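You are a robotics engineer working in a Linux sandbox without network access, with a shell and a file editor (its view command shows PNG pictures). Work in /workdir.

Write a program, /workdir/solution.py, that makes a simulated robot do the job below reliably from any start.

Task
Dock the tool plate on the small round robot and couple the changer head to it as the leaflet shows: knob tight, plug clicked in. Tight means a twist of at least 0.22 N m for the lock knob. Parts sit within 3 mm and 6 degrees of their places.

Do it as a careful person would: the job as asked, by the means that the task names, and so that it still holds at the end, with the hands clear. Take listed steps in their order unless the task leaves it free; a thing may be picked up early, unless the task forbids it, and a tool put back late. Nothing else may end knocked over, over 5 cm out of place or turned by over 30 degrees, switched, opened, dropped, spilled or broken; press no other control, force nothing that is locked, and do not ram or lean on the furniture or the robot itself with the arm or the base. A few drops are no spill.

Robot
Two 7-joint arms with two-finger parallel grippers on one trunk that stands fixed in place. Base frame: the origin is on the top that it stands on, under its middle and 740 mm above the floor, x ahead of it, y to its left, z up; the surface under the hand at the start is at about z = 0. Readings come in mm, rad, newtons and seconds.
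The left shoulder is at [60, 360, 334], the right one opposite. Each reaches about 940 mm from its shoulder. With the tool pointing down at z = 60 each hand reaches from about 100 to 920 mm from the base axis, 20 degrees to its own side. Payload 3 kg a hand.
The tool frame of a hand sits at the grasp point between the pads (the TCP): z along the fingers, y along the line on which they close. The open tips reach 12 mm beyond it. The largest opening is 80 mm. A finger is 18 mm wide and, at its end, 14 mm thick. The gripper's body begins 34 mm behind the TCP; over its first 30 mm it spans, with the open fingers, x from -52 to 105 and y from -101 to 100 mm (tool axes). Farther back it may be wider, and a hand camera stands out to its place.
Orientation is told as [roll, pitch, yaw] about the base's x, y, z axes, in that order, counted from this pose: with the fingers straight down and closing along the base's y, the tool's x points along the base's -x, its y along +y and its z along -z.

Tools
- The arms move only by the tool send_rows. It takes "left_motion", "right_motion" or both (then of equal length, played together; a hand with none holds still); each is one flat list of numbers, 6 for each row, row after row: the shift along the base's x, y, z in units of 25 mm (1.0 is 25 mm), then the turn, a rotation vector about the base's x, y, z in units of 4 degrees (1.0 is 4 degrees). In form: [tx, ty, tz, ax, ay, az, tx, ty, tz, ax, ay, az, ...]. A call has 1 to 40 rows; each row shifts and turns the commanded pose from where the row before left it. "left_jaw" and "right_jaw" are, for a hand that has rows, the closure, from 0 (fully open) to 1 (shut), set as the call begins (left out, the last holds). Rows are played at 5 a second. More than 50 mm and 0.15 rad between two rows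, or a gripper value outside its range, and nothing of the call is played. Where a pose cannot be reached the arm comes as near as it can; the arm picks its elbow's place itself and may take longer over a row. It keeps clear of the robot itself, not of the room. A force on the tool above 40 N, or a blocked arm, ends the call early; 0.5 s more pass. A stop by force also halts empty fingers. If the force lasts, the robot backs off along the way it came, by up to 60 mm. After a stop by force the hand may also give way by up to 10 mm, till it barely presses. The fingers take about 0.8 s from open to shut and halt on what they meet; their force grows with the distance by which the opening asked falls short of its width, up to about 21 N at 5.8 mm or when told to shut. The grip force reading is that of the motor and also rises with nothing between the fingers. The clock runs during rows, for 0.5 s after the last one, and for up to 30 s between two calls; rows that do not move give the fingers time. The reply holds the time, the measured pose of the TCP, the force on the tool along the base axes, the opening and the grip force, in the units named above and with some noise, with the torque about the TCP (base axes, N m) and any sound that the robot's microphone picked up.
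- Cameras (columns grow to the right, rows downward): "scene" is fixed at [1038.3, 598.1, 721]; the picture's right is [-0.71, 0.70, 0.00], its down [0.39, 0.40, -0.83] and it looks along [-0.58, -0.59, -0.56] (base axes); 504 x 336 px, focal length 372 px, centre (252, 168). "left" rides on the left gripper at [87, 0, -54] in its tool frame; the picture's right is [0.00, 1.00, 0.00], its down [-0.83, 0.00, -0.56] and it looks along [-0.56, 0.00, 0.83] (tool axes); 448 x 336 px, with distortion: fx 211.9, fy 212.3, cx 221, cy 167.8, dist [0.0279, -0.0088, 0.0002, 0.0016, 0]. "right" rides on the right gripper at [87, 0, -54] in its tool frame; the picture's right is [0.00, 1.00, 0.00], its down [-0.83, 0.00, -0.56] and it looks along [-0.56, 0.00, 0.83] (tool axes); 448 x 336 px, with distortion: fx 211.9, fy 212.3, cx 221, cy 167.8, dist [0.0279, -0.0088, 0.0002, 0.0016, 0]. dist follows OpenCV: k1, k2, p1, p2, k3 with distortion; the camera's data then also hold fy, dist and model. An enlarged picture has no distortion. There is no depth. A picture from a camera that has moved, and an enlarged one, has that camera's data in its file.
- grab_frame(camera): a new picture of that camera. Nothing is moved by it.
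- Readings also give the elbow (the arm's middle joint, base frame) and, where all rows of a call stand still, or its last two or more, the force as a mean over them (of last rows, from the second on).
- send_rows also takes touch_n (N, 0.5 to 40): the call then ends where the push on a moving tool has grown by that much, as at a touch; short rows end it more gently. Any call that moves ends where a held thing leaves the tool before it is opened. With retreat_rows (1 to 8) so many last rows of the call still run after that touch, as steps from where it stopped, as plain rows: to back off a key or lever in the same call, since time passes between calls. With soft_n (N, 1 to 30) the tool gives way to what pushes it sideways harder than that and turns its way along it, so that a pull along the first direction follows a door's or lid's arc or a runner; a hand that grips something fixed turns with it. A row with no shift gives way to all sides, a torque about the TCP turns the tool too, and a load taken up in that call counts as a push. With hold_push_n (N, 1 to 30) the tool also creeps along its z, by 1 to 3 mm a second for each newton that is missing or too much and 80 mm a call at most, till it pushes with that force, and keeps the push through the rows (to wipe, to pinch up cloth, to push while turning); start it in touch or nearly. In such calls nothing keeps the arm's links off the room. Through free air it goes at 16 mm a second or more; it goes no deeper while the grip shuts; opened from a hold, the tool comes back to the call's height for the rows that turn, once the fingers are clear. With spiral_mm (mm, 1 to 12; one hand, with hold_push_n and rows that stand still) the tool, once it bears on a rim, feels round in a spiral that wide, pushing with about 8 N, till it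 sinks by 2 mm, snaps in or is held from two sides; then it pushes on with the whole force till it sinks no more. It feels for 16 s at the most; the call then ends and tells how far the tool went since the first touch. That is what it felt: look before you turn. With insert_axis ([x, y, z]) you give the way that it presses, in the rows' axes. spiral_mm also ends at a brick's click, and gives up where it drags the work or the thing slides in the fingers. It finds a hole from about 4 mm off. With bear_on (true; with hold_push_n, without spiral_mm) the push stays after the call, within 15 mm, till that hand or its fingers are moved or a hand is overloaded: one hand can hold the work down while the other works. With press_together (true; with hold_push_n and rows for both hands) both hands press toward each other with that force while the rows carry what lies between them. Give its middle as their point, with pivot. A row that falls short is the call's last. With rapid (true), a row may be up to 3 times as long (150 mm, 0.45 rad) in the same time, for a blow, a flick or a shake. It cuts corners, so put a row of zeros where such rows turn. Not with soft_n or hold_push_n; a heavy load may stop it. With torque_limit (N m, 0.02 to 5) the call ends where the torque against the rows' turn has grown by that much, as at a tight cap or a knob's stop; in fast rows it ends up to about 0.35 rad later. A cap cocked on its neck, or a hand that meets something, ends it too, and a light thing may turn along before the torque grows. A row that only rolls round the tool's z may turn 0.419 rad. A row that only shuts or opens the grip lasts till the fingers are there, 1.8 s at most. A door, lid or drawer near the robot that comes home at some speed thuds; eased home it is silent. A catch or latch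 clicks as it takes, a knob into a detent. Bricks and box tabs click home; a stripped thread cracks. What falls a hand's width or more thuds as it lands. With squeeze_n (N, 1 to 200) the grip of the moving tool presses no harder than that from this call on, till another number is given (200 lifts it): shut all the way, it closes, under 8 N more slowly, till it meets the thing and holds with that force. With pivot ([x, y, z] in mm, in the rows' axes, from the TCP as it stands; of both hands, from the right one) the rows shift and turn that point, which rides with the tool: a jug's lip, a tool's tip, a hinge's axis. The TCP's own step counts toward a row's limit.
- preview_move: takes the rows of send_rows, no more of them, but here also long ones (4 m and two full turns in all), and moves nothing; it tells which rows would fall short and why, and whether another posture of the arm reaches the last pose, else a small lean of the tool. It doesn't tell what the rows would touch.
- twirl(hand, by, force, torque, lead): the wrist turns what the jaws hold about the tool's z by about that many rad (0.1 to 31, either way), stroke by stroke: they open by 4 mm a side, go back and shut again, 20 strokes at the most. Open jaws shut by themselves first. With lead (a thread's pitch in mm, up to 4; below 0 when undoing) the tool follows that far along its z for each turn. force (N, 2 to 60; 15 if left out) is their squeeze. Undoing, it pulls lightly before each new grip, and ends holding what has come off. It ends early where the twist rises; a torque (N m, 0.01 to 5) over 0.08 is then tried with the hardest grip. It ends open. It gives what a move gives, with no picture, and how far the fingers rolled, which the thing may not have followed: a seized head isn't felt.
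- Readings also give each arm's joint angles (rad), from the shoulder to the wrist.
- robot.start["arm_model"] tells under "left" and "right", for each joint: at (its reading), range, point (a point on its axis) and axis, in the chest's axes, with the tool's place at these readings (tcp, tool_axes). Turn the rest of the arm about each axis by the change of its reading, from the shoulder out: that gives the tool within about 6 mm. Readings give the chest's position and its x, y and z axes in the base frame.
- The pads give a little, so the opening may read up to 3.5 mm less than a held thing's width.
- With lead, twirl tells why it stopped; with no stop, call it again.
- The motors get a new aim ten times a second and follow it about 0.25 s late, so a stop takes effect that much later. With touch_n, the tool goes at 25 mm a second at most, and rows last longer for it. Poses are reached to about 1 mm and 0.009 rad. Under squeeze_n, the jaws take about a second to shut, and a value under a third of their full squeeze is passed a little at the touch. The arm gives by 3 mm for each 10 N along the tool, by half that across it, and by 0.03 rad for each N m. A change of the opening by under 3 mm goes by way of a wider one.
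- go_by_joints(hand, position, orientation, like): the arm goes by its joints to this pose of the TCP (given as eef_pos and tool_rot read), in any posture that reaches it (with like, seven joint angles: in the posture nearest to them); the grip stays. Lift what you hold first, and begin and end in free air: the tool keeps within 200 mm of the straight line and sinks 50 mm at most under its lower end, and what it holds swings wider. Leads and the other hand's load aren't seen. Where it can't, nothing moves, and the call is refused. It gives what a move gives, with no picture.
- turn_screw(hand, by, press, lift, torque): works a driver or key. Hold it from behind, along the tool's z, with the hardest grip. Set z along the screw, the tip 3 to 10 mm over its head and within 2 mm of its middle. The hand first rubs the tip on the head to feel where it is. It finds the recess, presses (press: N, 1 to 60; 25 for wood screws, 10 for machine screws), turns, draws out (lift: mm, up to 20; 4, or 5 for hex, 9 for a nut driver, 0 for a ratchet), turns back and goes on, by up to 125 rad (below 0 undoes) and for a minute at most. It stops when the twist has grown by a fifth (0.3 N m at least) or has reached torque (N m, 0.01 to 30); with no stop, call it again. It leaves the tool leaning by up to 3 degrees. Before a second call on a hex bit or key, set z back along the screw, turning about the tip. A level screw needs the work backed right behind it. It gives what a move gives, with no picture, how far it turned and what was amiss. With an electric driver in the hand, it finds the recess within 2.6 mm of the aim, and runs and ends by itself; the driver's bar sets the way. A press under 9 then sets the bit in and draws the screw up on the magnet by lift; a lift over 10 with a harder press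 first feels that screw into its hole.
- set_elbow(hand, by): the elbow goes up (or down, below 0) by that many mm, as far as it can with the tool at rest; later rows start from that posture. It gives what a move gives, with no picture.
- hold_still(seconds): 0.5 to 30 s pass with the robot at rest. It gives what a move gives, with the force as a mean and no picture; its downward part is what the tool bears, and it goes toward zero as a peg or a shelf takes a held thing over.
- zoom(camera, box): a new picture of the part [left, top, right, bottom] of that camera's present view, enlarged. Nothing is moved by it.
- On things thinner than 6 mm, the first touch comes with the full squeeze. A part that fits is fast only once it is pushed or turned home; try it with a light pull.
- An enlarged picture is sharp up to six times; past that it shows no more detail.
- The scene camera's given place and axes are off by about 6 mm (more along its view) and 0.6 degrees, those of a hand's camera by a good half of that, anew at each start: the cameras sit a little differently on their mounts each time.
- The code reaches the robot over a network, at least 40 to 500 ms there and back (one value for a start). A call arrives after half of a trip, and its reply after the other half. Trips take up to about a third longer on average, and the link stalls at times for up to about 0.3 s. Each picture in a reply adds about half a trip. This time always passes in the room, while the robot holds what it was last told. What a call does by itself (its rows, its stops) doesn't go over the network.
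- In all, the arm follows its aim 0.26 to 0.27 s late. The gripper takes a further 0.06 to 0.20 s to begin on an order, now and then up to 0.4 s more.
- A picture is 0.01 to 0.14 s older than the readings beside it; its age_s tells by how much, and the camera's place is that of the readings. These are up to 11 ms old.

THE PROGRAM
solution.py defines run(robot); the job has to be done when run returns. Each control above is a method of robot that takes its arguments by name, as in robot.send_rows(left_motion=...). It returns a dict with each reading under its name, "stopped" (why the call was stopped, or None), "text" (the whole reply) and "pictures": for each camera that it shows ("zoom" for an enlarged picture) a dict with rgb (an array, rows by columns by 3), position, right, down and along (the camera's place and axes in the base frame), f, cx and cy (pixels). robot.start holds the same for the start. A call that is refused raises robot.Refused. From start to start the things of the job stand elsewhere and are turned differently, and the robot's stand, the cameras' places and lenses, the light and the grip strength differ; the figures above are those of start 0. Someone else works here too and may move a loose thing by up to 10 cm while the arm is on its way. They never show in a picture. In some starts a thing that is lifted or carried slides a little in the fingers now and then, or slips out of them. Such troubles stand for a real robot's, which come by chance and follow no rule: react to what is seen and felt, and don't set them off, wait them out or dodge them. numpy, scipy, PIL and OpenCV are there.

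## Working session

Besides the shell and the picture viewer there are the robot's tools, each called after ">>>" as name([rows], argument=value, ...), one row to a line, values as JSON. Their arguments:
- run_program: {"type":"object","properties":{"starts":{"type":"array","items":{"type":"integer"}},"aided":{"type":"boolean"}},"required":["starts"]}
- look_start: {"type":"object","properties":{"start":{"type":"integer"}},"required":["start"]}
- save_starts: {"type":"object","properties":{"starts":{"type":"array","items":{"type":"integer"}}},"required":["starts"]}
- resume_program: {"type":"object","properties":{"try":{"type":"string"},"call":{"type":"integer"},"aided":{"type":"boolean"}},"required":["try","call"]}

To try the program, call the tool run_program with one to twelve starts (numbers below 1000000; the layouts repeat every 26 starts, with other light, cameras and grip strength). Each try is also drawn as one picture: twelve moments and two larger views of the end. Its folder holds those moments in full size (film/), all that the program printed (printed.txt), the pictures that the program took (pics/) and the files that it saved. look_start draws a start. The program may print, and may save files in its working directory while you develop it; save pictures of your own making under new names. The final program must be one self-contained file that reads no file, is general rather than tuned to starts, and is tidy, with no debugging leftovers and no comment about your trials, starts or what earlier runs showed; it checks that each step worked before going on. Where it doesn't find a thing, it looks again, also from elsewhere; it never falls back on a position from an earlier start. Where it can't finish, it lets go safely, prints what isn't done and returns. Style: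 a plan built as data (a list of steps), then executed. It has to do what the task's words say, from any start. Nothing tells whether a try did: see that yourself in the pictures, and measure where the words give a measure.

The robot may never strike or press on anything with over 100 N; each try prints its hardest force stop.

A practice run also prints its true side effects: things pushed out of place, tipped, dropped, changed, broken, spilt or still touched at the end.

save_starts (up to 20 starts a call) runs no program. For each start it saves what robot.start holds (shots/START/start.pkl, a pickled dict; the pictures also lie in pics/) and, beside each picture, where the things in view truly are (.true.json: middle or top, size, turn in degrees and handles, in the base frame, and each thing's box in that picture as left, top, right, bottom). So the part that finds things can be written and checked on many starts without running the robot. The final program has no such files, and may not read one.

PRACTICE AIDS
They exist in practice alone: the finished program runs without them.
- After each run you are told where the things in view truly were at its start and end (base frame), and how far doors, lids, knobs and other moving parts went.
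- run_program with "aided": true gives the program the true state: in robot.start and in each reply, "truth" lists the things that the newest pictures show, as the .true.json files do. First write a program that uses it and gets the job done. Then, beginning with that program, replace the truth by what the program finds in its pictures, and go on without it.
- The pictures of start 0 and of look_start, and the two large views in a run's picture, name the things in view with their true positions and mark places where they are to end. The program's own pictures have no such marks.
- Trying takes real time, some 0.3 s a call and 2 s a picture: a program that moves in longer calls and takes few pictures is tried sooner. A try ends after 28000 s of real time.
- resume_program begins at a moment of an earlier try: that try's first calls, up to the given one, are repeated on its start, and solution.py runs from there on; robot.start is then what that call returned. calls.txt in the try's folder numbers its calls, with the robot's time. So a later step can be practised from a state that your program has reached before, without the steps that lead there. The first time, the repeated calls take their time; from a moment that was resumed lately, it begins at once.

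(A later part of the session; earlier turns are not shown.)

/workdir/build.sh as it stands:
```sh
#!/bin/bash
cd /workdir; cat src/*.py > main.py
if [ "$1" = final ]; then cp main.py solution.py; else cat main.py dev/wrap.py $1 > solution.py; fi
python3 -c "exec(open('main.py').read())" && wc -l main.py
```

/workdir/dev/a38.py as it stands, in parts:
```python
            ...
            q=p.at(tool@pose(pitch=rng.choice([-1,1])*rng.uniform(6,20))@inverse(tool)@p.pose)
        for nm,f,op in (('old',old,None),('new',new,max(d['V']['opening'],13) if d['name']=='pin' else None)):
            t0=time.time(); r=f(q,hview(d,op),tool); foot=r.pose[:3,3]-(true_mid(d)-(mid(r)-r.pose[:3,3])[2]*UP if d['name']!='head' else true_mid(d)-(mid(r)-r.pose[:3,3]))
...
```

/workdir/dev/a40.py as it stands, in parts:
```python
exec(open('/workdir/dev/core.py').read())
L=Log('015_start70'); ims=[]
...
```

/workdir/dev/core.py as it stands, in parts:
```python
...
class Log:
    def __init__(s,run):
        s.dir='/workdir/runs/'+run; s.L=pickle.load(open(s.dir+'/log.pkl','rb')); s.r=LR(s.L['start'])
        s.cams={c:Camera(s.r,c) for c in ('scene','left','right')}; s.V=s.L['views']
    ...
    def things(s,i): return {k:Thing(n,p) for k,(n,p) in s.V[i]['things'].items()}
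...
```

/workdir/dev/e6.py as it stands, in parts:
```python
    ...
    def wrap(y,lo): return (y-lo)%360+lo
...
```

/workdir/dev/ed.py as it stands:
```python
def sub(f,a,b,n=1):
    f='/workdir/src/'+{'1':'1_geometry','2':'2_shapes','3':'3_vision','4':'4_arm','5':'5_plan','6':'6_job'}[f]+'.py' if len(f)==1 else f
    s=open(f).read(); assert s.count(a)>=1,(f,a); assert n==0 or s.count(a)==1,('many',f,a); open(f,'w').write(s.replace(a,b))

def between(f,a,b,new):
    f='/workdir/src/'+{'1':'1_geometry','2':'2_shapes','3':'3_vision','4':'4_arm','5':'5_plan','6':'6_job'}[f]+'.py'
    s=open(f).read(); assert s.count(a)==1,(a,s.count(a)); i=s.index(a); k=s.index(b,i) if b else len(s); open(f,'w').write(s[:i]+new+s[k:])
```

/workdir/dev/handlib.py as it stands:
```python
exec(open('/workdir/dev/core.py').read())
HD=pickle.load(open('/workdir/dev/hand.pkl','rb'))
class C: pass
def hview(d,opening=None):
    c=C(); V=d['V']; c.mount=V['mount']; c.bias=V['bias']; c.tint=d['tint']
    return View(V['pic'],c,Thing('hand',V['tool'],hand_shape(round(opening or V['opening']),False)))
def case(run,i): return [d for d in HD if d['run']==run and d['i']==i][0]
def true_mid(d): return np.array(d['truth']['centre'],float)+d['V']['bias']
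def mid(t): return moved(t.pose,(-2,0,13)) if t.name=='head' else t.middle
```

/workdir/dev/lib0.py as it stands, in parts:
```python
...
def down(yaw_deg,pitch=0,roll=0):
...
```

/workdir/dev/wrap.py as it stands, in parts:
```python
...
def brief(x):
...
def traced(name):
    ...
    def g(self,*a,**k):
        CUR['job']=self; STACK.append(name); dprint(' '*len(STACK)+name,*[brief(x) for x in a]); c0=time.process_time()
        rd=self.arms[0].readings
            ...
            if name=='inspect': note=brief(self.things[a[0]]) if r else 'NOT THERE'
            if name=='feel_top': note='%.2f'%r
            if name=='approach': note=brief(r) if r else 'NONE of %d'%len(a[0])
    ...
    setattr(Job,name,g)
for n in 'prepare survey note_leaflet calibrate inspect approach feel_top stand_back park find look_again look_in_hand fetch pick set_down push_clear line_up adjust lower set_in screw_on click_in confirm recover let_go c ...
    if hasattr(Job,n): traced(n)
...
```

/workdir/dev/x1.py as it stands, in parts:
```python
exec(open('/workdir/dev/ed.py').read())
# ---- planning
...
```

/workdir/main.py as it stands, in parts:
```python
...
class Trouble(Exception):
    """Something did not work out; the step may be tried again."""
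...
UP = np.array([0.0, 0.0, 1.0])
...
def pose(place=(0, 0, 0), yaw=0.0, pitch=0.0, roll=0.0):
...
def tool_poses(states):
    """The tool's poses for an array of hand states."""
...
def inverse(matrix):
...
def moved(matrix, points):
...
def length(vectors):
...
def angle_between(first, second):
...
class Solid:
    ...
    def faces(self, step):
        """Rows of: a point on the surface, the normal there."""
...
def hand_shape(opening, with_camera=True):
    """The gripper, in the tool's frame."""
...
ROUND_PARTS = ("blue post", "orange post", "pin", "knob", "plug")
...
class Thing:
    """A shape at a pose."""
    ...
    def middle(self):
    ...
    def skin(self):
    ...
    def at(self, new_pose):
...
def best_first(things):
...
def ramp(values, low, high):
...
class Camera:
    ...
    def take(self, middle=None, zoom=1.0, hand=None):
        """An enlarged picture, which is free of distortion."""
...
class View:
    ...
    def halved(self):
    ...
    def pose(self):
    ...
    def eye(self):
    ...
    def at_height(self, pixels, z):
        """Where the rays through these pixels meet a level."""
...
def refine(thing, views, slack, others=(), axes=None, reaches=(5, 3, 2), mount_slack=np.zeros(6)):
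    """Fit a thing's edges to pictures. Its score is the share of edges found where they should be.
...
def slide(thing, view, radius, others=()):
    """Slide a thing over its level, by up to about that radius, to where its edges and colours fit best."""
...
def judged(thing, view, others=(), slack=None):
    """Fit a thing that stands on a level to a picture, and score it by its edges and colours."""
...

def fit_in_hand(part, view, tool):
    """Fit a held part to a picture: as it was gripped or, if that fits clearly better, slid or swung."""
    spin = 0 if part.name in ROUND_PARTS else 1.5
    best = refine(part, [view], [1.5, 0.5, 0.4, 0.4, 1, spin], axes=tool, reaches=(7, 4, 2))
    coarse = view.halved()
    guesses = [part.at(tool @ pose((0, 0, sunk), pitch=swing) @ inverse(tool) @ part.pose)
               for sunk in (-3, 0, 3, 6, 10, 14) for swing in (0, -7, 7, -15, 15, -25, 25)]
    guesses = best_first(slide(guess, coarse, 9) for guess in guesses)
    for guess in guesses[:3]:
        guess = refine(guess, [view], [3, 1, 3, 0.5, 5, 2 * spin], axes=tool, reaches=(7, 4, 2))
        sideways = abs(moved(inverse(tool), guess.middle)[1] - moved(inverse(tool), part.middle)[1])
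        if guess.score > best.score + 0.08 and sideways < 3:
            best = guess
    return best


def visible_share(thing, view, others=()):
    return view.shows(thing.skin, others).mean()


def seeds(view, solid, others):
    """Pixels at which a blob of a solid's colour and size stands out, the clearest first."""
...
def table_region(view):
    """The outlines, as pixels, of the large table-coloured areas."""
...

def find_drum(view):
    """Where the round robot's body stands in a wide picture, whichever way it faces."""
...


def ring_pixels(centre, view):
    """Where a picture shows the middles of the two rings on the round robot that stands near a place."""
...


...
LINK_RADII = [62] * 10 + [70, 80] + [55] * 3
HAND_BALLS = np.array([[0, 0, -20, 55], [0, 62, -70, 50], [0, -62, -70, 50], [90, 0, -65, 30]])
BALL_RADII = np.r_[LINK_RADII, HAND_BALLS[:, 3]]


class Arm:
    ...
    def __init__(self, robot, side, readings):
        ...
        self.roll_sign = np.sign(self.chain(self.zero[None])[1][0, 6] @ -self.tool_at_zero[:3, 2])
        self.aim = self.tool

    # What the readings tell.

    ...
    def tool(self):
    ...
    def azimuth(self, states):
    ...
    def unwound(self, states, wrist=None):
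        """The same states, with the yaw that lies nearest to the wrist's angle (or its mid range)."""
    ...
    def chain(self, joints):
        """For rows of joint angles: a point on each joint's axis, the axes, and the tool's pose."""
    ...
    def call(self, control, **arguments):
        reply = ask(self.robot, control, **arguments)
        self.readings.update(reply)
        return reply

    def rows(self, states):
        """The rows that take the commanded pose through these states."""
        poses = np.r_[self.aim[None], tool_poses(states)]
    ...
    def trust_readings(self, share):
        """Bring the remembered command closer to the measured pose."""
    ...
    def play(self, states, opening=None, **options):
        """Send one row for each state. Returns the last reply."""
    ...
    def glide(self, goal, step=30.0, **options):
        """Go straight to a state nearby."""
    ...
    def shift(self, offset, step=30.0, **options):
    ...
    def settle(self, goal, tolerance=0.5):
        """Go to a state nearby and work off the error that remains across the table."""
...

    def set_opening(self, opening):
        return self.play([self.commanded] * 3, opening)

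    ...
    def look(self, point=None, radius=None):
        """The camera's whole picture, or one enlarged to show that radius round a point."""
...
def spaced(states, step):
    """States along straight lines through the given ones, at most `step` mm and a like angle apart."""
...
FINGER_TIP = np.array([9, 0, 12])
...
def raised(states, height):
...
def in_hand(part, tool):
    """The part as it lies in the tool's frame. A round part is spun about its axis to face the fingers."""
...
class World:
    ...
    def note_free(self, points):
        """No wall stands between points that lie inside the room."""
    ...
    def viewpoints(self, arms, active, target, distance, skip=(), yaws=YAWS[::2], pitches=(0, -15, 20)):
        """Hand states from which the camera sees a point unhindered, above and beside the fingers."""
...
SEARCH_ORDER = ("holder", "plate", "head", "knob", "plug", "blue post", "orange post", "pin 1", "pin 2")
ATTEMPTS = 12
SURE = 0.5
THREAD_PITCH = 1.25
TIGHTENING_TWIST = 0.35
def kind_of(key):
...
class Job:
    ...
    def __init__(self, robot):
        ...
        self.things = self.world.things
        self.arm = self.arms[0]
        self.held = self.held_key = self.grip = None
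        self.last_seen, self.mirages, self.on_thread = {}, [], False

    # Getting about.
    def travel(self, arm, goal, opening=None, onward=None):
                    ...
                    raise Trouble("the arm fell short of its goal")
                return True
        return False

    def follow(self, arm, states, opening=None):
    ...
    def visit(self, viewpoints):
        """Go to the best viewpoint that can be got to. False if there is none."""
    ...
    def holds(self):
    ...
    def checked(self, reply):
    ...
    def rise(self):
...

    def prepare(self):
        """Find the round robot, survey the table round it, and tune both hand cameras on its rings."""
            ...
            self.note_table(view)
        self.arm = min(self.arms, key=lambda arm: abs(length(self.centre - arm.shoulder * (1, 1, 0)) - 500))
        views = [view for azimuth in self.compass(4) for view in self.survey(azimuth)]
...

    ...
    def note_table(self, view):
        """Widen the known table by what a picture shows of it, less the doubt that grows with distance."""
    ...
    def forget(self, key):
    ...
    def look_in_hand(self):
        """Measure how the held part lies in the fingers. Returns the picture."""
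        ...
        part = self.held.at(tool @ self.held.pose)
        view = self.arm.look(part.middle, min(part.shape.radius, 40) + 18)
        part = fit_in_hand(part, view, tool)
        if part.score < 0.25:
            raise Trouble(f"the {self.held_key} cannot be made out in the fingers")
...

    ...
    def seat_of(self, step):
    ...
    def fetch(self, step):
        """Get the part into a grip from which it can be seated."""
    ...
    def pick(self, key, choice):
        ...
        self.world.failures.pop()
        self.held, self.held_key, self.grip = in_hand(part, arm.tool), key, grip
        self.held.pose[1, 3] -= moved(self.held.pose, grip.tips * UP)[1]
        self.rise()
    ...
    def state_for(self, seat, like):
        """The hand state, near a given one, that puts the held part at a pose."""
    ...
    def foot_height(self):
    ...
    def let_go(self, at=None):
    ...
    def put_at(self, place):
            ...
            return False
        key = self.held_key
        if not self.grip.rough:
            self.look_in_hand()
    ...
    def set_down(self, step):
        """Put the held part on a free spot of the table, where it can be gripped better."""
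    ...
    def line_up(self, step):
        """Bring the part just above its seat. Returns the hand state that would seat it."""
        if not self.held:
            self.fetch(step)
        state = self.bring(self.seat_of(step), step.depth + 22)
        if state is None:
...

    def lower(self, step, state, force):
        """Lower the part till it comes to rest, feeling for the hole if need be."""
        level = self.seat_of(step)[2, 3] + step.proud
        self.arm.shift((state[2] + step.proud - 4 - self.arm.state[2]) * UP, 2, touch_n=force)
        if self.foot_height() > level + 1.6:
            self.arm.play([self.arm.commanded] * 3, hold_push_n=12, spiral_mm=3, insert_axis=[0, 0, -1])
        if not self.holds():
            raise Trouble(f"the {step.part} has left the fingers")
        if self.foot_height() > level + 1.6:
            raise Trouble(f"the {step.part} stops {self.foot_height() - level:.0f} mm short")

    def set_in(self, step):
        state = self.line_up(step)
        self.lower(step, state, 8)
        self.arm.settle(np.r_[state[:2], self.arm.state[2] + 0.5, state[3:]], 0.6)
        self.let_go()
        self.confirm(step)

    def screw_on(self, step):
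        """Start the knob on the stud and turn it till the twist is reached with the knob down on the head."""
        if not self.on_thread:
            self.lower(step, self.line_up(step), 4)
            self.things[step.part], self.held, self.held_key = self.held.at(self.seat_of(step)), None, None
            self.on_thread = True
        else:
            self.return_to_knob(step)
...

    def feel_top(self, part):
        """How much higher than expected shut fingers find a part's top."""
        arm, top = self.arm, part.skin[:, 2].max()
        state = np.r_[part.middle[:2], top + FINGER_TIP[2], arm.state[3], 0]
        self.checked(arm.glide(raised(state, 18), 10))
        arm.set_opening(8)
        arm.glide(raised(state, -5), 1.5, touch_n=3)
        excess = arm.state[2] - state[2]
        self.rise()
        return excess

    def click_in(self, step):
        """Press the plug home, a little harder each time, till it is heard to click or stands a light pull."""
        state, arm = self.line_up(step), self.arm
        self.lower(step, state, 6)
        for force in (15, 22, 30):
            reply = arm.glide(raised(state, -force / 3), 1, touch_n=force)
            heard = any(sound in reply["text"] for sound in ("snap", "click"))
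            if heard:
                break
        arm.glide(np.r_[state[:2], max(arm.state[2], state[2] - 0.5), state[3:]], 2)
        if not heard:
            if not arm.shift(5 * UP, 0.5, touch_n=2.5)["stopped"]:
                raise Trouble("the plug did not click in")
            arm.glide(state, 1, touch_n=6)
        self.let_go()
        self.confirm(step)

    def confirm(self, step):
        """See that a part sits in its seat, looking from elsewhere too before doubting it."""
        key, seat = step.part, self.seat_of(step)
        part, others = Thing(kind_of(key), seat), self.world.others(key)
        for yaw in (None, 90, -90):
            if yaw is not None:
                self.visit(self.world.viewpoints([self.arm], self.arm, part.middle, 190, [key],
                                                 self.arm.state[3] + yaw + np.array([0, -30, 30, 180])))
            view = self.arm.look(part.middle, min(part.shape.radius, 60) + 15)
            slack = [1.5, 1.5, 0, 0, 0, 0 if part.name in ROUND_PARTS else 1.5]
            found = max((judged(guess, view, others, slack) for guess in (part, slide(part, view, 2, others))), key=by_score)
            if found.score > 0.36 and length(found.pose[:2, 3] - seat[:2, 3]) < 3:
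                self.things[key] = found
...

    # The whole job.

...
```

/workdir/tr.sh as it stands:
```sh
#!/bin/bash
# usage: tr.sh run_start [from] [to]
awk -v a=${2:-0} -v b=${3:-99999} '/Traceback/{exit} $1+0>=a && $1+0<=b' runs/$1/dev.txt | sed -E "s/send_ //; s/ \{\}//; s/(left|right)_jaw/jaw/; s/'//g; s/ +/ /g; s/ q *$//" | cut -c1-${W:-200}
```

```bash
cd /workdir && cat dev/core.py; python3 - <<'E'
exec(open('/workdir/dev/core.py').read())
import collections,glob,os
c=collections.Counter()
for r in sorted(glob.glob('runs/015_*')):
    if not os.path.exists(r+'/log.pkl'): continue
    L=Log(os.path.basename(r))
    for n,h,k,rep in L.L['moves']:
        if 'heard' in rep: c[(n,repr(rep['heard']),tuple(sorted(x for x in k if 'motion' not in x and 'jaw' not in x and x!='hand')))]+=1
        elif 'heard' in rep['text']: c['text only']+=1
for k,v in c.items(): print(v,k)
print(list(rep.keys()))
E
```

```text
import glob,pickle,json,time,sys
sys.path.insert(0,'/workdir')
for f in sorted(glob.glob('/workdir/src/*.py')): exec(compile(open(f).read(),f,'exec'))
from mont import mont
def overlay(view,things,others=(),k=2,crop=None,label=None):
    im=cv2.resize(view.rgb[...,::-1].astype(np.uint8),None,fx=k,fy=k,interpolation=cv2.INTER_CUBIC)
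    for t in things:
        _,px,_=outline(t,view,[o for o in list(others)+list(things) if o is not t])
        for u in px: cv2.circle(im,(int(((u[0]+.5)*k-.5)*16),int(((u[1]+.5)*k-.5)*16)),12,(0,255,0) if 'plug' not in t.name else (255,0,255),-1,cv2.LINE_AA,4)
    if crop is not None:
        c=(view.project(things[0].middle)*k).astype(int); im=cv2.getRectSubPix(im,(2*crop,2*crop),(float(c[0]),float(c[1])))
    if label: cv2.putText(im,label,(4,16),0,.5,(0,255,255),1)
    return im
def tp(l):
    T=np.eye(4); T[:3,:3]=l['R']; T[:3,3]=l['p']; return T
exec(open('/workdir/dev/truth.py').read())
class LR:
    def __init__(s,start): s.start=start
class Log:
    def __init__(s,run):
        s.dir='/workdir/runs/'+run; s.L=pickle.load(open(s.dir+'/log.pkl','rb')); s.r=LR(s.L['start'])
        s.cams={c:Camera(s.r,c) for c in ('scene','left','right')}; s.V=s.L['views']
    def view(s,i,own=True):
        v=s.V[i]; c=s.cams[v['cam']]
        if own: c=copy.copy(c); c.mount=v['mount'].copy(); c.bias=v['bias'].copy()
        hand=Thing('hand',v['tool'],hand_shape(round(v['opening']),False)) if v['tool'] is not None else None
        return View(v['pic'],c,hand)
    def things(s,i): return {k:Thing(n,p) for k,(n,p) in s.V[i]['things'].items()}
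    def held(s,i):
        v=s.V[i]; return Thing(kind_of(v['held'][0]),v['tool']@v['held'][1]) if v['held'] else None
    def truth(s,i): return true_things([s.V[i]['truth']])
def brief(x):
    return '%s@%s y%.1f t%.1f s%.2f'%(x.name,x.pose[:3,3].round(1).tolist(),heading(x.pose[:2,0]),angle_between(x.pose[:3,2],UP),x.score)
def show(ims,out='v/a.png',cols=3):
    h=max(i.shape[0] for i in ims); w=max(i.shape[1] for i in ims); rows=(len(ims)+cols-1)//cols
    M=np.zeros((rows*h,cols*w,3),np.uint8)
    for n,i in enumerate(ims): M[n//cols*h:n//cols*h+i.shape[0],n%cols*w:n%cols*w+i.shape[1]]=i
    cv2.imwrite('/workdir/'+out,M)
class Mock:
    """kinematic stand-in: rows are played exactly"""
    class Refused(Exception): pass
    def __init__(s,start): s.start=start; s.job=None
    def preview_move(s,**k): return {'text':''}
    def send_rows(s,**k):
        h='left' if 'left_motion' in k else 'right'; arm=[a for a in s.job.arms if a.side==h][0]; T=arm.aim.copy()
        for r in np.reshape(k[h+'_motion'],(-1,6)): T[:3,3]+=25*r[:3]; T[:3,:3]=Rotation.from_rotvec(4*r[3:],degrees=True).as_matrix()@T[:3,:3]
        st=arm.unwound(state_of(T),arm.joints[6]+np.radians(np.reshape(k[h+'_motion'],(-1,6))[:,5].sum()*4)*arm.roll_sign); q=arm.solve(st[None])[0][0]
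        print('   move',h,len(k[h+'_motion'])//6,st.round().tolist())
        out={h+'_eef_pos':T[:3,3]-arm.camera.bias,h+'_tool_rot':Rotation.from_matrix((T@TOOL_DOWN)[:3,:3]).as_euler('xyz'),h+'_joint angles':q,'stopped':None,'text':''}
        if h+'_jaw' in k: out[h+'_gripper_width']=80*(1-k[h+'_jaw'])
        return out
def job_at(L,name,t):
    S=min([s for s in L.L['snaps'] if s['name']==name],key=lambda s:abs(s['t']-t)); r=Mock(L.L['start']); j=r.job=Job(r)
    j.arms[0].readings.update(S['readings']); j.things.update({k:Thing(n,p) for k,(n,p) in S['things'].items()}); j.world.table=S['table']; j.world.known_free=S['free']
    for a in j.arms:
        a.camera.mount,a.camera.bias=S['cams'][a.side]; a.aim=a.tool
        if a.side==S['arm']: j.arm=a
    if S['held']: j.held_key=S['held'][0]; j.held=Thing(kind_of(j.held_key),S['held'][1]); j.grip=Grip(**S['held'][2]) if isinstance(S['held'][2],dict) else GRIPS[j.held.name][S['held'][2]]
    return j
def step_of(k): return [s for s in PLAN if s.part==k][0]
Mock.set_elbow=lambda s,**k:{'stopped':None}
def why(w,arm,states,opening,skip=(),held=None):
    """one word for each state"""
    out=[]
    q,ok=arm.solve(states); balls=arm.balls(q); tools=tool_poses(states); hand=hand_shape(round(opening))
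    for i,s in enumerate(states):
        sl=np.r_[np.minimum(q[i]-arm.limits[:,0],arm.limits[:,1]-q[i])-[0,0,0,.04,0,0,.06],q[i,3]-.5]
        if not ok[i]: out.append('reach'); continue
        if sl.min()<.03: out.append('q%d'%(sl.argmin()+1)); continue
        back=inverse(tools[i]); G={}
        for t in w.others(*skip):
            p=t.skin; G['hand-'+t.name]=hand.distance(moved(back,p)).min()
            if held is not None: G['held-'+t.name]=held.distance(moved(back,p)).min()
            p=p[length(p[:,:2]-arm.shoulder[:2])>190]
            if len(p): G['link-'+t.name]=(length(balls[i,FOREARM][:,None]-p).min(1)-BALL_RADII[FOREARM]).min()
        G['self']=(hand.distance(moved(back,balls[i,UPPER_ARM]))-BALL_RADII[UPPER_ARM]).min(); G['floor']=moved(tools[i],hand.corners)[:,2].min()
        k=min(G,key=G.get); oh=w.overhang(balls[i:i+1])[0]; out.append(('%s%.0f'%(k,G[k]) if G[k]<25 else '.')+('/oh%.0f'%oh if oh>5 else ''))
    return ' '.join(out)
2 ('send_rows', "'snap'", ('hold_push_n', 'insert_axis', 'spiral_mm'))
1 ('send_rows', "'pop'", ('touch_n',))
3 ('send_rows', "'thud'", ())
7 ('send_rows', "'snap'", ('touch_n',))
['stopped', 'text', 'time_s', 'left_eef_pos', 'left_tool_rot', 'left_force', 'left_ft_torque', 'left_gripper_width', 'left_grasp_force', 'left_joint angles', 'left_elbow', 'right_eef_pos', 'right_tool_rot', 'right_force', 'right_ft_torque', 'right_gripper_width', 'right_grasp_force', 'right_joint angles', 'right_elbow', "left joints allow a turn about the tool's z of", 'chest position', 'chest axes']
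```

```bash
cd /workdir && grep -n "click_in" runs/015_start33/dev.txt | head -3; t=$(grep " lower plug" runs/015_start33/dev.txt | head -1 | awk '{print $1}'); W=330 ./tr.sh 015_start33 $(echo "$t-3"|bc) $(echo "$t+40"|bc) | head -30; t=$(grep " lower plug" runs/015_start36/dev.txt | head -1 | awk '{print $1}'); W=330 ./tr.sh 015_start36 $(echo "$t-3"|bc) $(echo "$t+40"|bc) | head -20
```

```text
466: 634.3  click_in plug
514: 689.0  TROUBLE click_in the plug did not click in
517: 691.9  click_in plug
 0.0 prepare
 0.0 pic 0 scene
 0.0 pic 1 left
 0.0 pic 2 right
 0.0 survey 0.0
 0.0 l 4 {jaw: 0.0} [456.7, -42.4, 371.8] [0.1, -12.0, -20.0] F [0.2, 0.4, -1.2] w 79.9
 6.2 pic 3 left
 6.2 pic 4 left
 6.2 survey -90.0
 6.2 park right 35
 6.2 r 4 [532.1, -444.2, 470.3] [0.0, -0.1, -10.1] F [0.0, 0.6, -1.0] w 79.9
 9.0 l 10 {jaw: 0.0} [338.8, -210.7, 370.3] [0.2, -11.7, -90.3] F [0.1, 0.0, 0.2] w 79.9
 11.8 pic 5 left
 11.8 pic 6 left
 11.8 survey -180.0
 11.8 l 12 {jaw: 0.0} [230.0, -98.7, 372.0] [-0.2, -11.8, 179.9] F [-0.1, 0.8, 0.5] w 79.9 q [0.7, -0.2, 0.4, 2.1, 0.3, 1.3, -2.1] 
 15.4 pic 7 left
 15.4 pic 8 left
 15.4 survey -270.0
 15.4 l 10 {jaw: 0.0} [392.8, 23.4, 371.6] [0.0, -12.2, 110.1] F [-0.1, -1.0, -0.1] w 79.9
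 18.7 pic 9 left
 18.7 pic 10 left
 18.7 note_leaflet 
 18.7 => note_leaflet leaflet@[477.7, 217.3, 0.0] y-52.4 t0.0 s0.49 cpu 16.6
 18.7 calibrate left
 18.7 l 18 {jaw: 0.0} [378.2, -32.9, 315.8] [-0.2, -15.0, -119.8] F [0.3, -0.1, 0.5] w 79.9 q [0.6, -0.1, 0.3, 2.3, 0.4, 0.9, -1.5] 
 40.2 pic 11 left
 40.2 l 20 {jaw: 0.0} [377.8, -62.5, 187.2] [0.2, -0.1, 25.1] F [0.1, 0.2, -0.1] w 79.9 q [0.5, 0.2, 0.4, 2.3, -0.1, 0.7, 1.4] 
 45.6 pic 12 left
 45.6 l 13 {jaw: 0.0} [357.8, -101.9, 242.1] [0.1, 4.9, -65.3] F [-0.2, -0.2, -0.3] w 79.9 q [0.4, 0.2, 0.6, 2.1, -0.1, 1.0, -0.0] 
 0.0 prepare
 0.0 pic 0 scene
 0.0 pic 1 left
 0.0 pic 2 right
 0.0 survey -90.00000000000003
 0.0 r 10 {jaw: 0.0} [582.2, -278.4, 396.7] [0.0, -0.1, -70.2] F [-0.7, 0.2, -0.1] w 80.1
 6.5 pic 3 right
 6.5 pic 4 right
 6.5 survey 0.0
 6.5 park left 35
 6.5 l 5 [533.1, 276.6, 471.5] [-0.3, 0.0, -10.1] F [0.4, 0.5, 0.3] w 80.1
 9.5 r 7 {jaw: 0.0} [728.5, -27.2, 370.2] [-0.3, -12.0, -20.1] F [0.6, 0.0, 0.6] w 80.1
 11.6 pic 5 right
 11.6 pic 6 right
 11.6 survey 90.0
 11.6 r 15 {jaw: 0.0} [608.7, 27.1, 370.7] [-0.1, -11.9, 90.1] F [-0.3, 0.9, 0.8] w 80.1 q [-0.3, 0.6, 1.1, 1.6, -0.4, 1.2, -0.7] 
 15.8 pic 7 right
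 15.8 pic 8 right
 15.8 survey 179.99999999999997
 15.8 r 6 {jaw: 0.0} [489.4, -53.9, 385.8] [0.1, -4.9, 132.2] F [0.3, 1.0, -0.3] w 80.1bash: bc: command not found
bash: bc: command not found
bash: bc: command not found
bash: bc: command not found
```

```bash
cd /workdir && for s in 33 36 43 52; do grep -A12 " lower plug" runs/015_start$s/dev.txt | head -14 | sed -E "s/send_ //; s/ \{\}//; s/(left|right)_jaw/jaw/; s/'//g; s/ +/ /g; s/ q *$//" | cut -c1-190; echo; done; for s in 36; do grep -A8 " lower " runs/015_start$s/dev.txt | head -64 | sed -E "s/send_ //; s/ \{\}//; s/(left|right)_jaw/jaw/; s/'//g; s/ +/ /g; s/ q *$//" | cut -c1-150; done
```

```text
 672.3 lower plug 6
 672.3 l 7 {touch_n: 6} [384.0, -132.3, 194.8] [0.1, 15.4, -75.5] F [-0.1, 0.5, 0.2] w 17.2 q TOUCH 
 673.8 l 3 {hold_push_n: 12, spiral_mm: 3, insert_axis: [0, 0, -1]} [386.2, -129.8, 185.0] [-0.6, 15.9, -76.2] F [-0.9, 0.4, 1.9] w 17.3 q row 3 (left hand): it sank and bears again, or is h
 680.4 => lower foot 156.4 seat 156.0 cpu 0.0
 680.4 l 7 {touch_n: 15} [385.5, -131.7, 184.5] [0.2, 15.8, -76.0] F [1.2, 3.0, 11.3] w 17.2
 682.4 l 4 {touch_n: 22} [385.3, -132.5, 184.0] [0.4, 15.6, -75.5] F [1.6, 1.9, 19.0] w 17.2
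 683.8 l 5 {touch_n: 30} [385.7, -134.4, 183.5] [0.2, 15.4, -75.5] F [2.0, 1.0, 23.5] w 17.2
 685.5 l 2 [384.6, -132.7, 183.7] [0.1, 14.9, -76.0] F [4.0, -0.8, 22.3] w 17.2
 686.4 l 10 {touch_n: 2.5} [383.7, -131.3, 184.0] [0.0, 15.1, -76.1] F [3.0, -1.2, 12.0] w 17.2
 689.0 TROUBLE click_in the plug did not click in
 689.0 recover
 689.0 l 6 {touch_n: 15} [381.1, -129.1, 230.3] [-0.1, 15.6, -76.1] F [0.0, 0.7, -5.3] w 17.2
 691.9 click_in plug
--

 598.3 lower plug 6
 598.3 l 8 {touch_n: 6} [534.9, -79.2, 187.5] [0.2, 0.6, -90.2] F [0.8, 0.2, -0.7] w 17.4 q TOUCH 
 600.5 => lower foot 160.6 seat 156.0 cpu 0.0
 600.5 l 10 {touch_n: 15} [535.5, -79.0, 182.4] [0.1, -0.3, -90.0] F [-3.8, -0.4, 7.1] w 17.4 q [heard: snap]
 603.1 l 2 [535.5, -78.5, 182.4] [0.0, -0.3, -90.0] F [-1.9, -2.1, 2.2] w 17.4
 604.0 let_go
 604.0 l 3 {jaw: 0.62} [535.0, -77.4, 181.4] [0.0, -0.3, -90.0] F [-0.4, 0.0, 1.2] w 30.4
 605.4 l 3 [535.1, -77.3, 236.1] [0.0, -0.3, -90.0] F [-0.1, 0.0, -0.7] w 30.4
 606.5 confirm plug
 606.5 pic 61 left
 606.5 => confirm plug@[534.1, -78.9, 156.0] y180.0 t0.0 s0.74 seat [533.7 -79.8 156. ] cpu 0.3
 606.5 => click_in cpu 3.4
 606.5 stand_back

 598.2 lower plug 6
 598.2 l 8 {touch_n: 6} [385.7, -78.6, 189.2] [0.0, -24.5, -75.6] F [0.3, 0.4, -1.2] w 16.9 q TOUCH 
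 600.6 => lower foot 160.4 seat 156.0 cpu 0.0
 600.6 l 10 {touch_n: 15} [385.7, -78.8, 184.7] [0.1, -24.7, -75.9] F [-4.3, 0.6, 9.1] w 16.9 q [heard: snap]
 603.4 l 2 [386.0, -77.7, 184.9] [0.0, -24.7, -75.8] F [-1.2, -1.4, 0.2] w 16.9
 604.6 let_go
 604.6 l 3 {jaw: 0.62} [386.0, -77.9, 184.8] [0.0, -24.6, -75.8] F [0.0, 0.0, -0.3] w 30.2
 606.2 l 3 [385.9, -76.6, 239.3] [0.0, -24.6, -75.7] F [0.4, 0.3, -0.8] w 30.2
 607.6 confirm plug
 607.6 pic 51 left
 607.6 => confirm plug@[385.8, -78.5, 156.0] y179.7 t0.0 s0.71 seat [386. -79.7 156. ] cpu 0.3
 607.6 => click_in cpu 10.3
 607.6 stand_back

 668.3 lower plug 6
 668.3 l 7 {touch_n: 6} [336.6, -79.2, 188.4] [0.0, 0.0, -105.8] F [0.9, -0.6, -2.1] w 17.0 q TOUCH 
 670.6 => lower foot 160.7 seat 156.0 cpu 0.0
 670.6 l 10 {touch_n: 15} [336.2, -79.5, 183.8] [0.1, -0.2, -105.2] F [0.3, 0.3, 5.9] w 17.0 q [heard: snap]
 673.6 l 2 [336.2, -77.3, 184.0] [0.0, 0.0, -105.3] F [0.3, -0.6, -1.7] w 17.0
 675.0 let_go
 675.0 l 3 {jaw: 0.62} [336.3, -77.6, 185.0] [-0.1, 0.0, -105.3] F [-1.3, -0.1, -0.7] w 30.1
 676.9 l 3 [337.9, -76.4, 238.3] [0.0, 0.0, -105.3] F [0.3, 0.4, -0.2] w 30.1
 678.5 confirm plug
 678.5 pic 51 left
 678.5 => confirm plug@[336.0, -79.1, 156.0] y-180.0 t0.0 s0.72 seat [336.3 -80.8 156. ] cpu 0.3
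 678.5 => click_in cpu 5.1
 678.5 stand_back

 128.0 lower blue post 8
 128.0 r 10 {touch_n: 8} [637.9, -80.2, 116.0] [-0.1, -0.5, 75.5] F [-3.3, -1.8, 7.3] w 19.4
 130.6 => lower foot 87.8 seat 88.0 cpu 0.0
 130.6 r 1 [638.0, -80.2, 116.0] [-0.1, -0.5, 75.0] F [-0.7, -0.6, 0.4] w 19.4
 131.4 let_go
 131.4 r 3 {jaw: 0.6} [638.0, -80.2, 116.0] [-0.1, -0.5, 75.0] F [-0.2, -0.7, 0.2] w 32.2
 132.8 r 3 [637.7, -79.6, 171.6] [-0.1, -0.5, 75.1] F [0.4, 0.2, 0.2] w 32.2
 134.0 confirm blue post
 134.0 pic 24 right
 134.0 => confirm blue post@[637.8, -80.4, 88.0] y-179.8 t0.0 s0.92 seat [637.6 -80.4 88. ] cpu 0.3
 134.0 => set_in cpu 4.8
--
 162.0 lower orange post 8
 162.0 r 10 {touch_n: 8} [562.2, -80.9, 140.1] [0.1, 10.0, 75.0] F [-0.8, 0.1, -0.1] w 6.3 q TOUCH 
 164.8 => lower foot 87.7 seat 88.0 cpu 0.0
 164.8 r 1 [561.4, -81.1, 140.4] [-0.2, 10.4, 75.5] F [0.0, 0.2, -0.3] w 6.3
 165.6 let_go
 165.6 r 3 {jaw: 0.76} [561.2, -80.8, 141.1] [-0.2, 10.4, 75.5] F [-0.5, 0.4, 0.9] w 19.3
 166.9 r 3 [561.8, -80.0, 195.9] [-0.2, 10.4, 75.5] F [0.3, 0.4, 0.6] w 19.3
 168.1 confirm orange post
 168.1 pic 28 right
 168.1 => confirm orange post@[561.3, -80.9, 88.0] y-179.8 t0.0 s0.77 seat [561.2 -80.3 88. ] cpu 0.2
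 168.1 => set_in cpu 8.8
--
 194.3 lower plate 8
 194.3 l 11 {touch_n: 8} [600.3, -81.2, 159.6] [-0.2, -0.4, -166.8] F [0.0, 0.6, -1.7] w 7.3 q [0.8, 0.6, -0.1, 1.6, 0.1, 0.9, -2.3] TOUCH 
 197.3 => lower foot 124.2 seat 124.0 cpu 0.0
 197.3 l 1 [600.0, -81.0, 159.9] [0.2, 0.2, -166.8] F [0.1, -0.4, -2.0] w 7.3
 198.1 let_go
 198.1 l 3 {jaw: 0.75} [600.0, -81.1, 159.9] [0.2, 0.2, -166.8] F [0.6, 1.1, -0.2] w 20.1
 199.6 l 3 [599.9, -80.7, 214.9] [0.2, 0.2, -166.8] F [0.2, 0.2, -0.2] w 20.1
 200.8 confirm plate
 200.8 pic 32 left
 200.8 => confirm plate@[598.9, -80.3, 124.0] y179.8 t0.0 s0.81 seat [599.2 -80.2 124. ] cpu 0.4
 200.8 => set_in cpu 5.5
--
 221.2 lower pin 1 8
 221.2 l 10 {touch_n: 8} [620.4, -96.4, 155.0] [0.1, -0.6, -75.5] F [-1.5, -0.5, 6.9] w 11.3
 223.8 => lower foot 127.3 seat 128.0 cpu 0.0
 223.8 l 1 [620.1, -95.5, 155.4] [0.1, -0.6, -75.5] F [1.3, 0.3, 3.1] w 11.3
 224.6 l 1 [620.0, -95.0, 155.4] [0.1, -0.2, -75.0] F [0.0, -1.2, 1.2] w 11.3
 225.3 let_go
 225.3 l 3 {jaw: 0.7} [619.0, -95.3, 154.4] [0.1, -0.2, -75.0] F [0.0, 0.7, 0.5] w 24.0
 226.7 l 3 [619.3, -95.2, 209.3] [0.1, -0.2, -75.0] F [0.1, -0.4, 0.2] w 24.0
 227.9 confirm pin 1
 227.9 pic 36 left
 227.9 => confirm pin@[617.5, -95.3, 128.0] y179.7 t0.0 s0.59 seat [618.2 -96.1 128. ] cpu 0.2
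--
 290.2 lower pin 2 8
 290.2 r 10 {touch_n: 8} [581.0, -94.9, 160.0] [0.1, 30.3, 29.8] F [0.3, -0.5, 0.6] w 11.0 q TOUCH 
 292.8 r 3 {hold_push_n: 12, spiral_mm: 3, insert_axis: [0, 0, -1]} [580.2, -96.3, 159.2] [-0.3, 30.3, 28.9] F [4.2, -0.8, 8.3] w 11.0 q [the right to
 310.0 => lower foot 128.8 seat 128.0 cpu 0.0
 310.0 r 1 [580.3, -95.7, 159.1] [-0.3, 30.6, 29.9] F [1.2, -0.3, 7.8] w 11.0
 310.7 r 1 [580.4, -95.5, 159.1] [0.1, 30.3, 30.1] F [0.7, -0.5, 6.3] w 11.0
 311.5 r 1 [580.8, -94.6, 159.3] [0.1, 30.8, 29.6] F [-1.0, -1.6, 6.4] w 11.0
 312.3 let_go
 312.3 r 3 {jaw: 0.7} [579.7, -94.3, 156.5] [0.2, 30.8, 29.7] F [0.4, 0.7, -0.5] w 24.2
 314.1 r 3 [579.5, -95.1, 211.5] [0.2, 30.8, 29.7] F [0.1, -0.5, -0.7] w 24.2
 315.2 confirm pin 2
 315.2 pic 45 right
--
 368.0 lower head 8
 368.0 r 23 {touch_n: 8} [601.0, -79.9, 157.5] [0.0, -15.1, 179.7] F [-0.2, -0.6, -2.6] w 54.1 q [2.7, -0.9, -2.1, 1.7, -0.6, 1.2, -2.3] TOUCH 
 373.5 => lower foot 139.6 seat 140.0 cpu 0.0
```

```bash
cd /workdir && python3 - <<'E'
exec(open('/workdir/dev/ed.py').read())
between('3','def fit_in_hand(part, view, tool):','def visible_share','''def fit_in_hand(part, view, tool):
    """Fit a held part to a picture: as it was gripped or, if that fits clearly better, slid down or swung."""
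    spin, fits = 0 if part.name in ROUND_PARTS else 1.5, []
    for swing in (0, -8, 8, -16, 16, -25, 25):
        swung = tool @ pose(pitch=swing) @ inverse(tool) @ part.pose
        guesses = best_first(slide(part.at(pose(-sunk * UP) @ swung), view.halved(), 4)
                             for sunk in range(0, 17, 4 if swing else 2))
        for guess in guesses[:1] if swing else [part, *guesses[:4]]:
            slack = [1.5, 0.5, 0.4 if guess is part else 1.5, 0.4, 4 if swing else 1, spin]
            fits.append(refine(guess, [view], slack, axes=tool, reaches=(6, 4, 2)))

    def merit(fit):
        drift = moved(fit.pose @ inverse(part.pose), tool[:3, 3]) - tool[:3, 3]
        doubt = 0.06 * ramp(abs(drift[2]), 0.5, 2) + 0.05 * max(drift[2] - 1, 0)
        doubt += 0.012 * length(drift[:2]) + 0.02 * abs(drift @ tool[:3, 1])
        return fit.score - doubt - 0.005 * angle_between(fit.pose[:3, 2], part.pose[:3, 2])

    return max(fits, key=merit)


''')
between('3','def find_drum(view):','def ring_pixels','''def find_drums(view):
    """Where the round robot's body may stand in a wide picture, whichever way it faces."""
    borders = table_region(view)
    if not borders:
        return []
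    table = view.at_height(np.vstack(borders)[:, 0], 0)[:, :2]
    low, high = np.maximum(table.min(0), -1100), np.minimum(table.max(0), 1100)
    places = [np.array([x, y, 0]) for x in np.arange(low[0], high[0], 80) for y in np.arange(low[1], high[1], 80)]
    guesses = [Thing("drum", pose(place)) for place in places]
    guesses = best_first(slide(guess, view, 50) for guess in guesses if visible_share(guess, view) > 0.7)
    return [judged(guess, view, slack=[10, 10, 0, 0, 0, 0]) for guess in guesses[:4]]


''')
# arm
sub('4','''        self.aim = self.tool

    # What''','''        self.aim, self.clicked = self.tool, False

    # What''')
sub('4','''        self.readings.update(reply)
        return reply
''','''        self.readings.update(reply)
        sounds = str(reply.get("heard"))
        self.clicked = (self.clicked or "snap" in sounds or "click" in sounds) and "pop" not in sounds
        return reply
''')
sub('4','''    def set_opening(self, opening):''','''    def ease_off(self):
        """Rise by as much as the arm has given, till the hand no longer presses down."""
        for _ in range(4):
            push = self.readings[self.side + "_force"][2]
            if push < 3:
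                break
            self.shift(GIVE_PER_NEWTON * push * UP, 3)
        self.trust_readings(1.0)

    def set_opening(self, opening):''')
sub('4','''BALL_RADII = np.r_[LINK_RADII, HAND_BALLS[:, 3]]
''','''BALL_RADII = np.r_[LINK_RADII, HAND_BALLS[:, 3]]
GIVE_PER_NEWTON = 0.3
''')
# job
sub('6','''        self.held = self.held_key = self.grip = None
        self.last_seen, self.mirages, self.on_thread = {}, [], False
''','''        self.held = self.held_key = self.grip = None
        self.last_seen, self.mirages, self.on_thread, self.setbacks = {}, [], False, 0
''')
between('6','    def prepare(self):','        self.arm = min(self.arms, key','''    def overviews(self):
        """Wide pictures: from where the cameras are, then from each hand as it turns round higher up."""
        yield [self.scene.take(), *(arm.look() for arm in self.arms)]
        for arm, turn in itertools.product(self.arms, (-140, -70, 0, 70, 140)):
            start = arm.commanded
            goal = arm.unwound([*start[:2], 400, arm.azimuth(start) + turn, 0])
            self.checked(arm.play(spaced([start, np.r_[goal[:3], start[3:]], goal], 30)[1:], touch_n=10))
            yield [arm.look()]

    def find_work(self):
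        """Note where the round robot stands, with more doubt of a place that failed. Returns the pictures."""
        failed = self.centre if self.things else np.full(3, np.inf)
        self.things.clear()
        overviews, drums = [], []
        for views in self.overviews():
            overviews += views
            for drum in itertools.chain(*map(find_drums, views)):
                drum.score -= 0.3 * (length(drum.pose[:3, 3] - failed) < 60)
                drums.append(drum)
            if any(drum.score > SURE for drum in drums):
                break
        if not drums:
            raise Trouble("the round robot is not to be seen")
        self.things["round robot"] = max(drums, key=by_score)
        return overviews

    def prepare(self):
        """Find the round robot, survey the table round it, and tune both hand cameras on its rings."""
        overviews = self.find_work()
        self.world.note_free(overviews[0].eye[None])
        for view in overviews:
            self.note_table(view)
''')
sub('6','''        view = self.arm.look(part.middle, min(part.shape.radius, 40) + 18)
        part = fit_in_hand''','''        view = self.arm.look(part.middle, min(part.shape.radius, 40) + 18)
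        view.hand.shape = hand_shape(round(max(self.arm.opening, self.grip.width + 1)), False)
        part = fit_in_hand''')
sub('6','''        self.held, self.held_key, self.grip = in_hand(part, arm.tool), key, grip
''','''        self.held, self.held_key, self.grip, self.setbacks = in_hand(part, arm.tool), key, grip, 0
''')
between('6','        key = self.held_key\n        if not self.grip.rough:','        return True\n\n    def set_down','''        key, measurable = self.held_key, not self.grip.rough and self.setbacks < TRIES_PER_GRIP
        if measurable:
            self.look_in_hand()
            state = self.state_for(place, state)
        self.arm.glide(raised(state, -4), 2, touch_n=3)
        self.let_go(place)
        if not measurable:
            self.forget(key)
''')
sub('6','''ATTEMPTS = 12
''','''ATTEMPTS = 12
TRIES_PER_GRIP = 2
''')
sub('6','''        if not self.held:
            self.fetch(step)
        state = self.bring''','''        if self.held and self.setbacks >= TRIES_PER_GRIP:
            self.set_down(step)
        if not self.held:
            self.fetch(step)
        state = self.bring''')
between('6','    def lower(self, step, state, force):','    def screw_on','''    def lower(self, step, state, force):
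        """Lower the part till it comes to rest, feeling for the hole if need be."""
        arm, level = self.arm, self.seat_of(step)[2, 3] + step.proud
        arm.clicked = False
        arm.shift((state[2] + step.proud - 4 - arm.state[2]) * UP, 2, touch_n=force)
        if self.foot_height() > level + 1.6:
            arm.play([arm.commanded] * 3, hold_push_n=12, spiral_mm=3, insert_axis=[0, 0, -1])
        if not self.holds():
            raise Trouble(f"the {step.part} has left the fingers")
        if self.foot_height() > level + 1.6 and not arm.clicked:
            raise Trouble(f"the {step.part} stops {self.foot_height() - level:.0f} mm short")

    def release(self, state):
        """Take all force off a seated part, and leave it."""
        self.arm.ease_off()
        self.arm.settle(np.r_[state[:2], self.arm.state[2], state[3:]], 0.6)
        self.let_go()

    def set_in(self, step):
        state = self.line_up(step)
        self.lower(step, state, 8)
        self.release(state)
        self.confirm(step)

''')
between('6','    def feel_top(self, part):','    # The whole job.','''    def feel_top(self, part):
        """How much higher than expected the lowest edge of the shut fingers finds a part's top."""
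        arm, state = self.arm, self.arm.commanded
        turn = tool_poses(state)[0, :3, :3]
        tip = FINGER_TIP * (np.clip(-10 * turn[2, 0], -0.9, 0.9), 0, 1)
        state[:3] = np.r_[part.middle[:2], part.skin[:, 2].max()] - turn @ tip
        self.checked(arm.glide(raised(state, 18), 10))
        arm.set_opening(1)
        arm.glide(raised(state, -6), 1.5, touch_n=3)
        excess = arm.state[2] - state[2]
        self.rise()
        return excess

    def click_in(self, step):
        """Press the plug home, a little harder each time, till it is heard to click."""
        state = self.line_up(step)
        self.lower(step, state, 6)
        for force in (15, 22, 30):
            if not self.arm.clicked:
                self.arm.glide(raised(state, -GIVE_PER_NEWTON * force - 0.5), 1, touch_n=force)
        self.release(state)
        self.confirm(step)

    def sees_seated(self, step):
        """Whether a picture from here shows a part in its seat. Its place is noted in any case."""
        key, seat = step.part, self.seat_of(step)
        part, others = Thing(kind_of(key), seat), self.world.others(key)
        view = self.arm.look(part.middle, min(part.shape.radius, 60) + 15)
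        slack = [1.5, 1.5, 0, 0, 0, 0 if part.name in ROUND_PARTS else 1.5]
        found = max((judged(guess, view, others, slack) for guess in (part, slide(part, view, 2, others))), key=by_score)
        seen = found.score > 0.36 and length(found.pose[:2, 3] - seat[:2, 3]) < 3
        self.things[key] = found if seen else part
        return seen

    def confirm(self, step):
        """Check that a part sits in its seat: a round one by its click or its height, a flat one by eye."""
        key, seated = step.part, self.sees_seated(step)
        part = self.things[key]
        if part.name in ROUND_PARTS:
            seated = (step.action == "click_in" and self.arm.clicked) or abs(self.feel_top(part)) < 2.5
        else:
            for turn in (90, -90):
                yaws = self.arm.state[3] + turn + np.array([0, -30, 30, 180])
                if not seated and self.visit(self.world.viewpoints([self.arm], self.arm, part.middle, 190, [key], yaws)):
                    seated = self.sees_seated(step)
        if not seated:
            self.forget(key)
            raise Trouble(f"the {key} does not sit in its place")

''')
sub('6','''        arm = self.arm
        if self.held and not self.holds():
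            self.things[self.held_key]''','''        arm = self.arm
        self.setbacks += 1
        if self.held and not self.holds():
            self.things[self.held_key]''')
s=open('dev/wrap.py').read()
s=s.replace("calibrate inspect approach","find_work calibrate inspect approach").replace("if name=='feel_top'","if name=='find_work': note=brief(self.things['round robot'])\n            if name=='feel_top'")
open('dev/wrap.py','w').write(s)
E
./build.sh; grep -n "find_drum\b" src/*.py
```

```text
2016 main.py
```

```bash
cd /workdir && sed -i "s/for nm,f,op in (('old',old,None),/for nm,f,op in (('old',old,max(d['V']['opening'],13) if d['name']=='pin' else None),/" dev/a38.py && (python3 dev/a38.py 0 > /tmp/a38_0.txt 2>&1 & python3 dev/a38.py 1 > /tmp/a38_1.txt 2>&1 &) ; cp -r src src_016; echo started
```

```text
started
```

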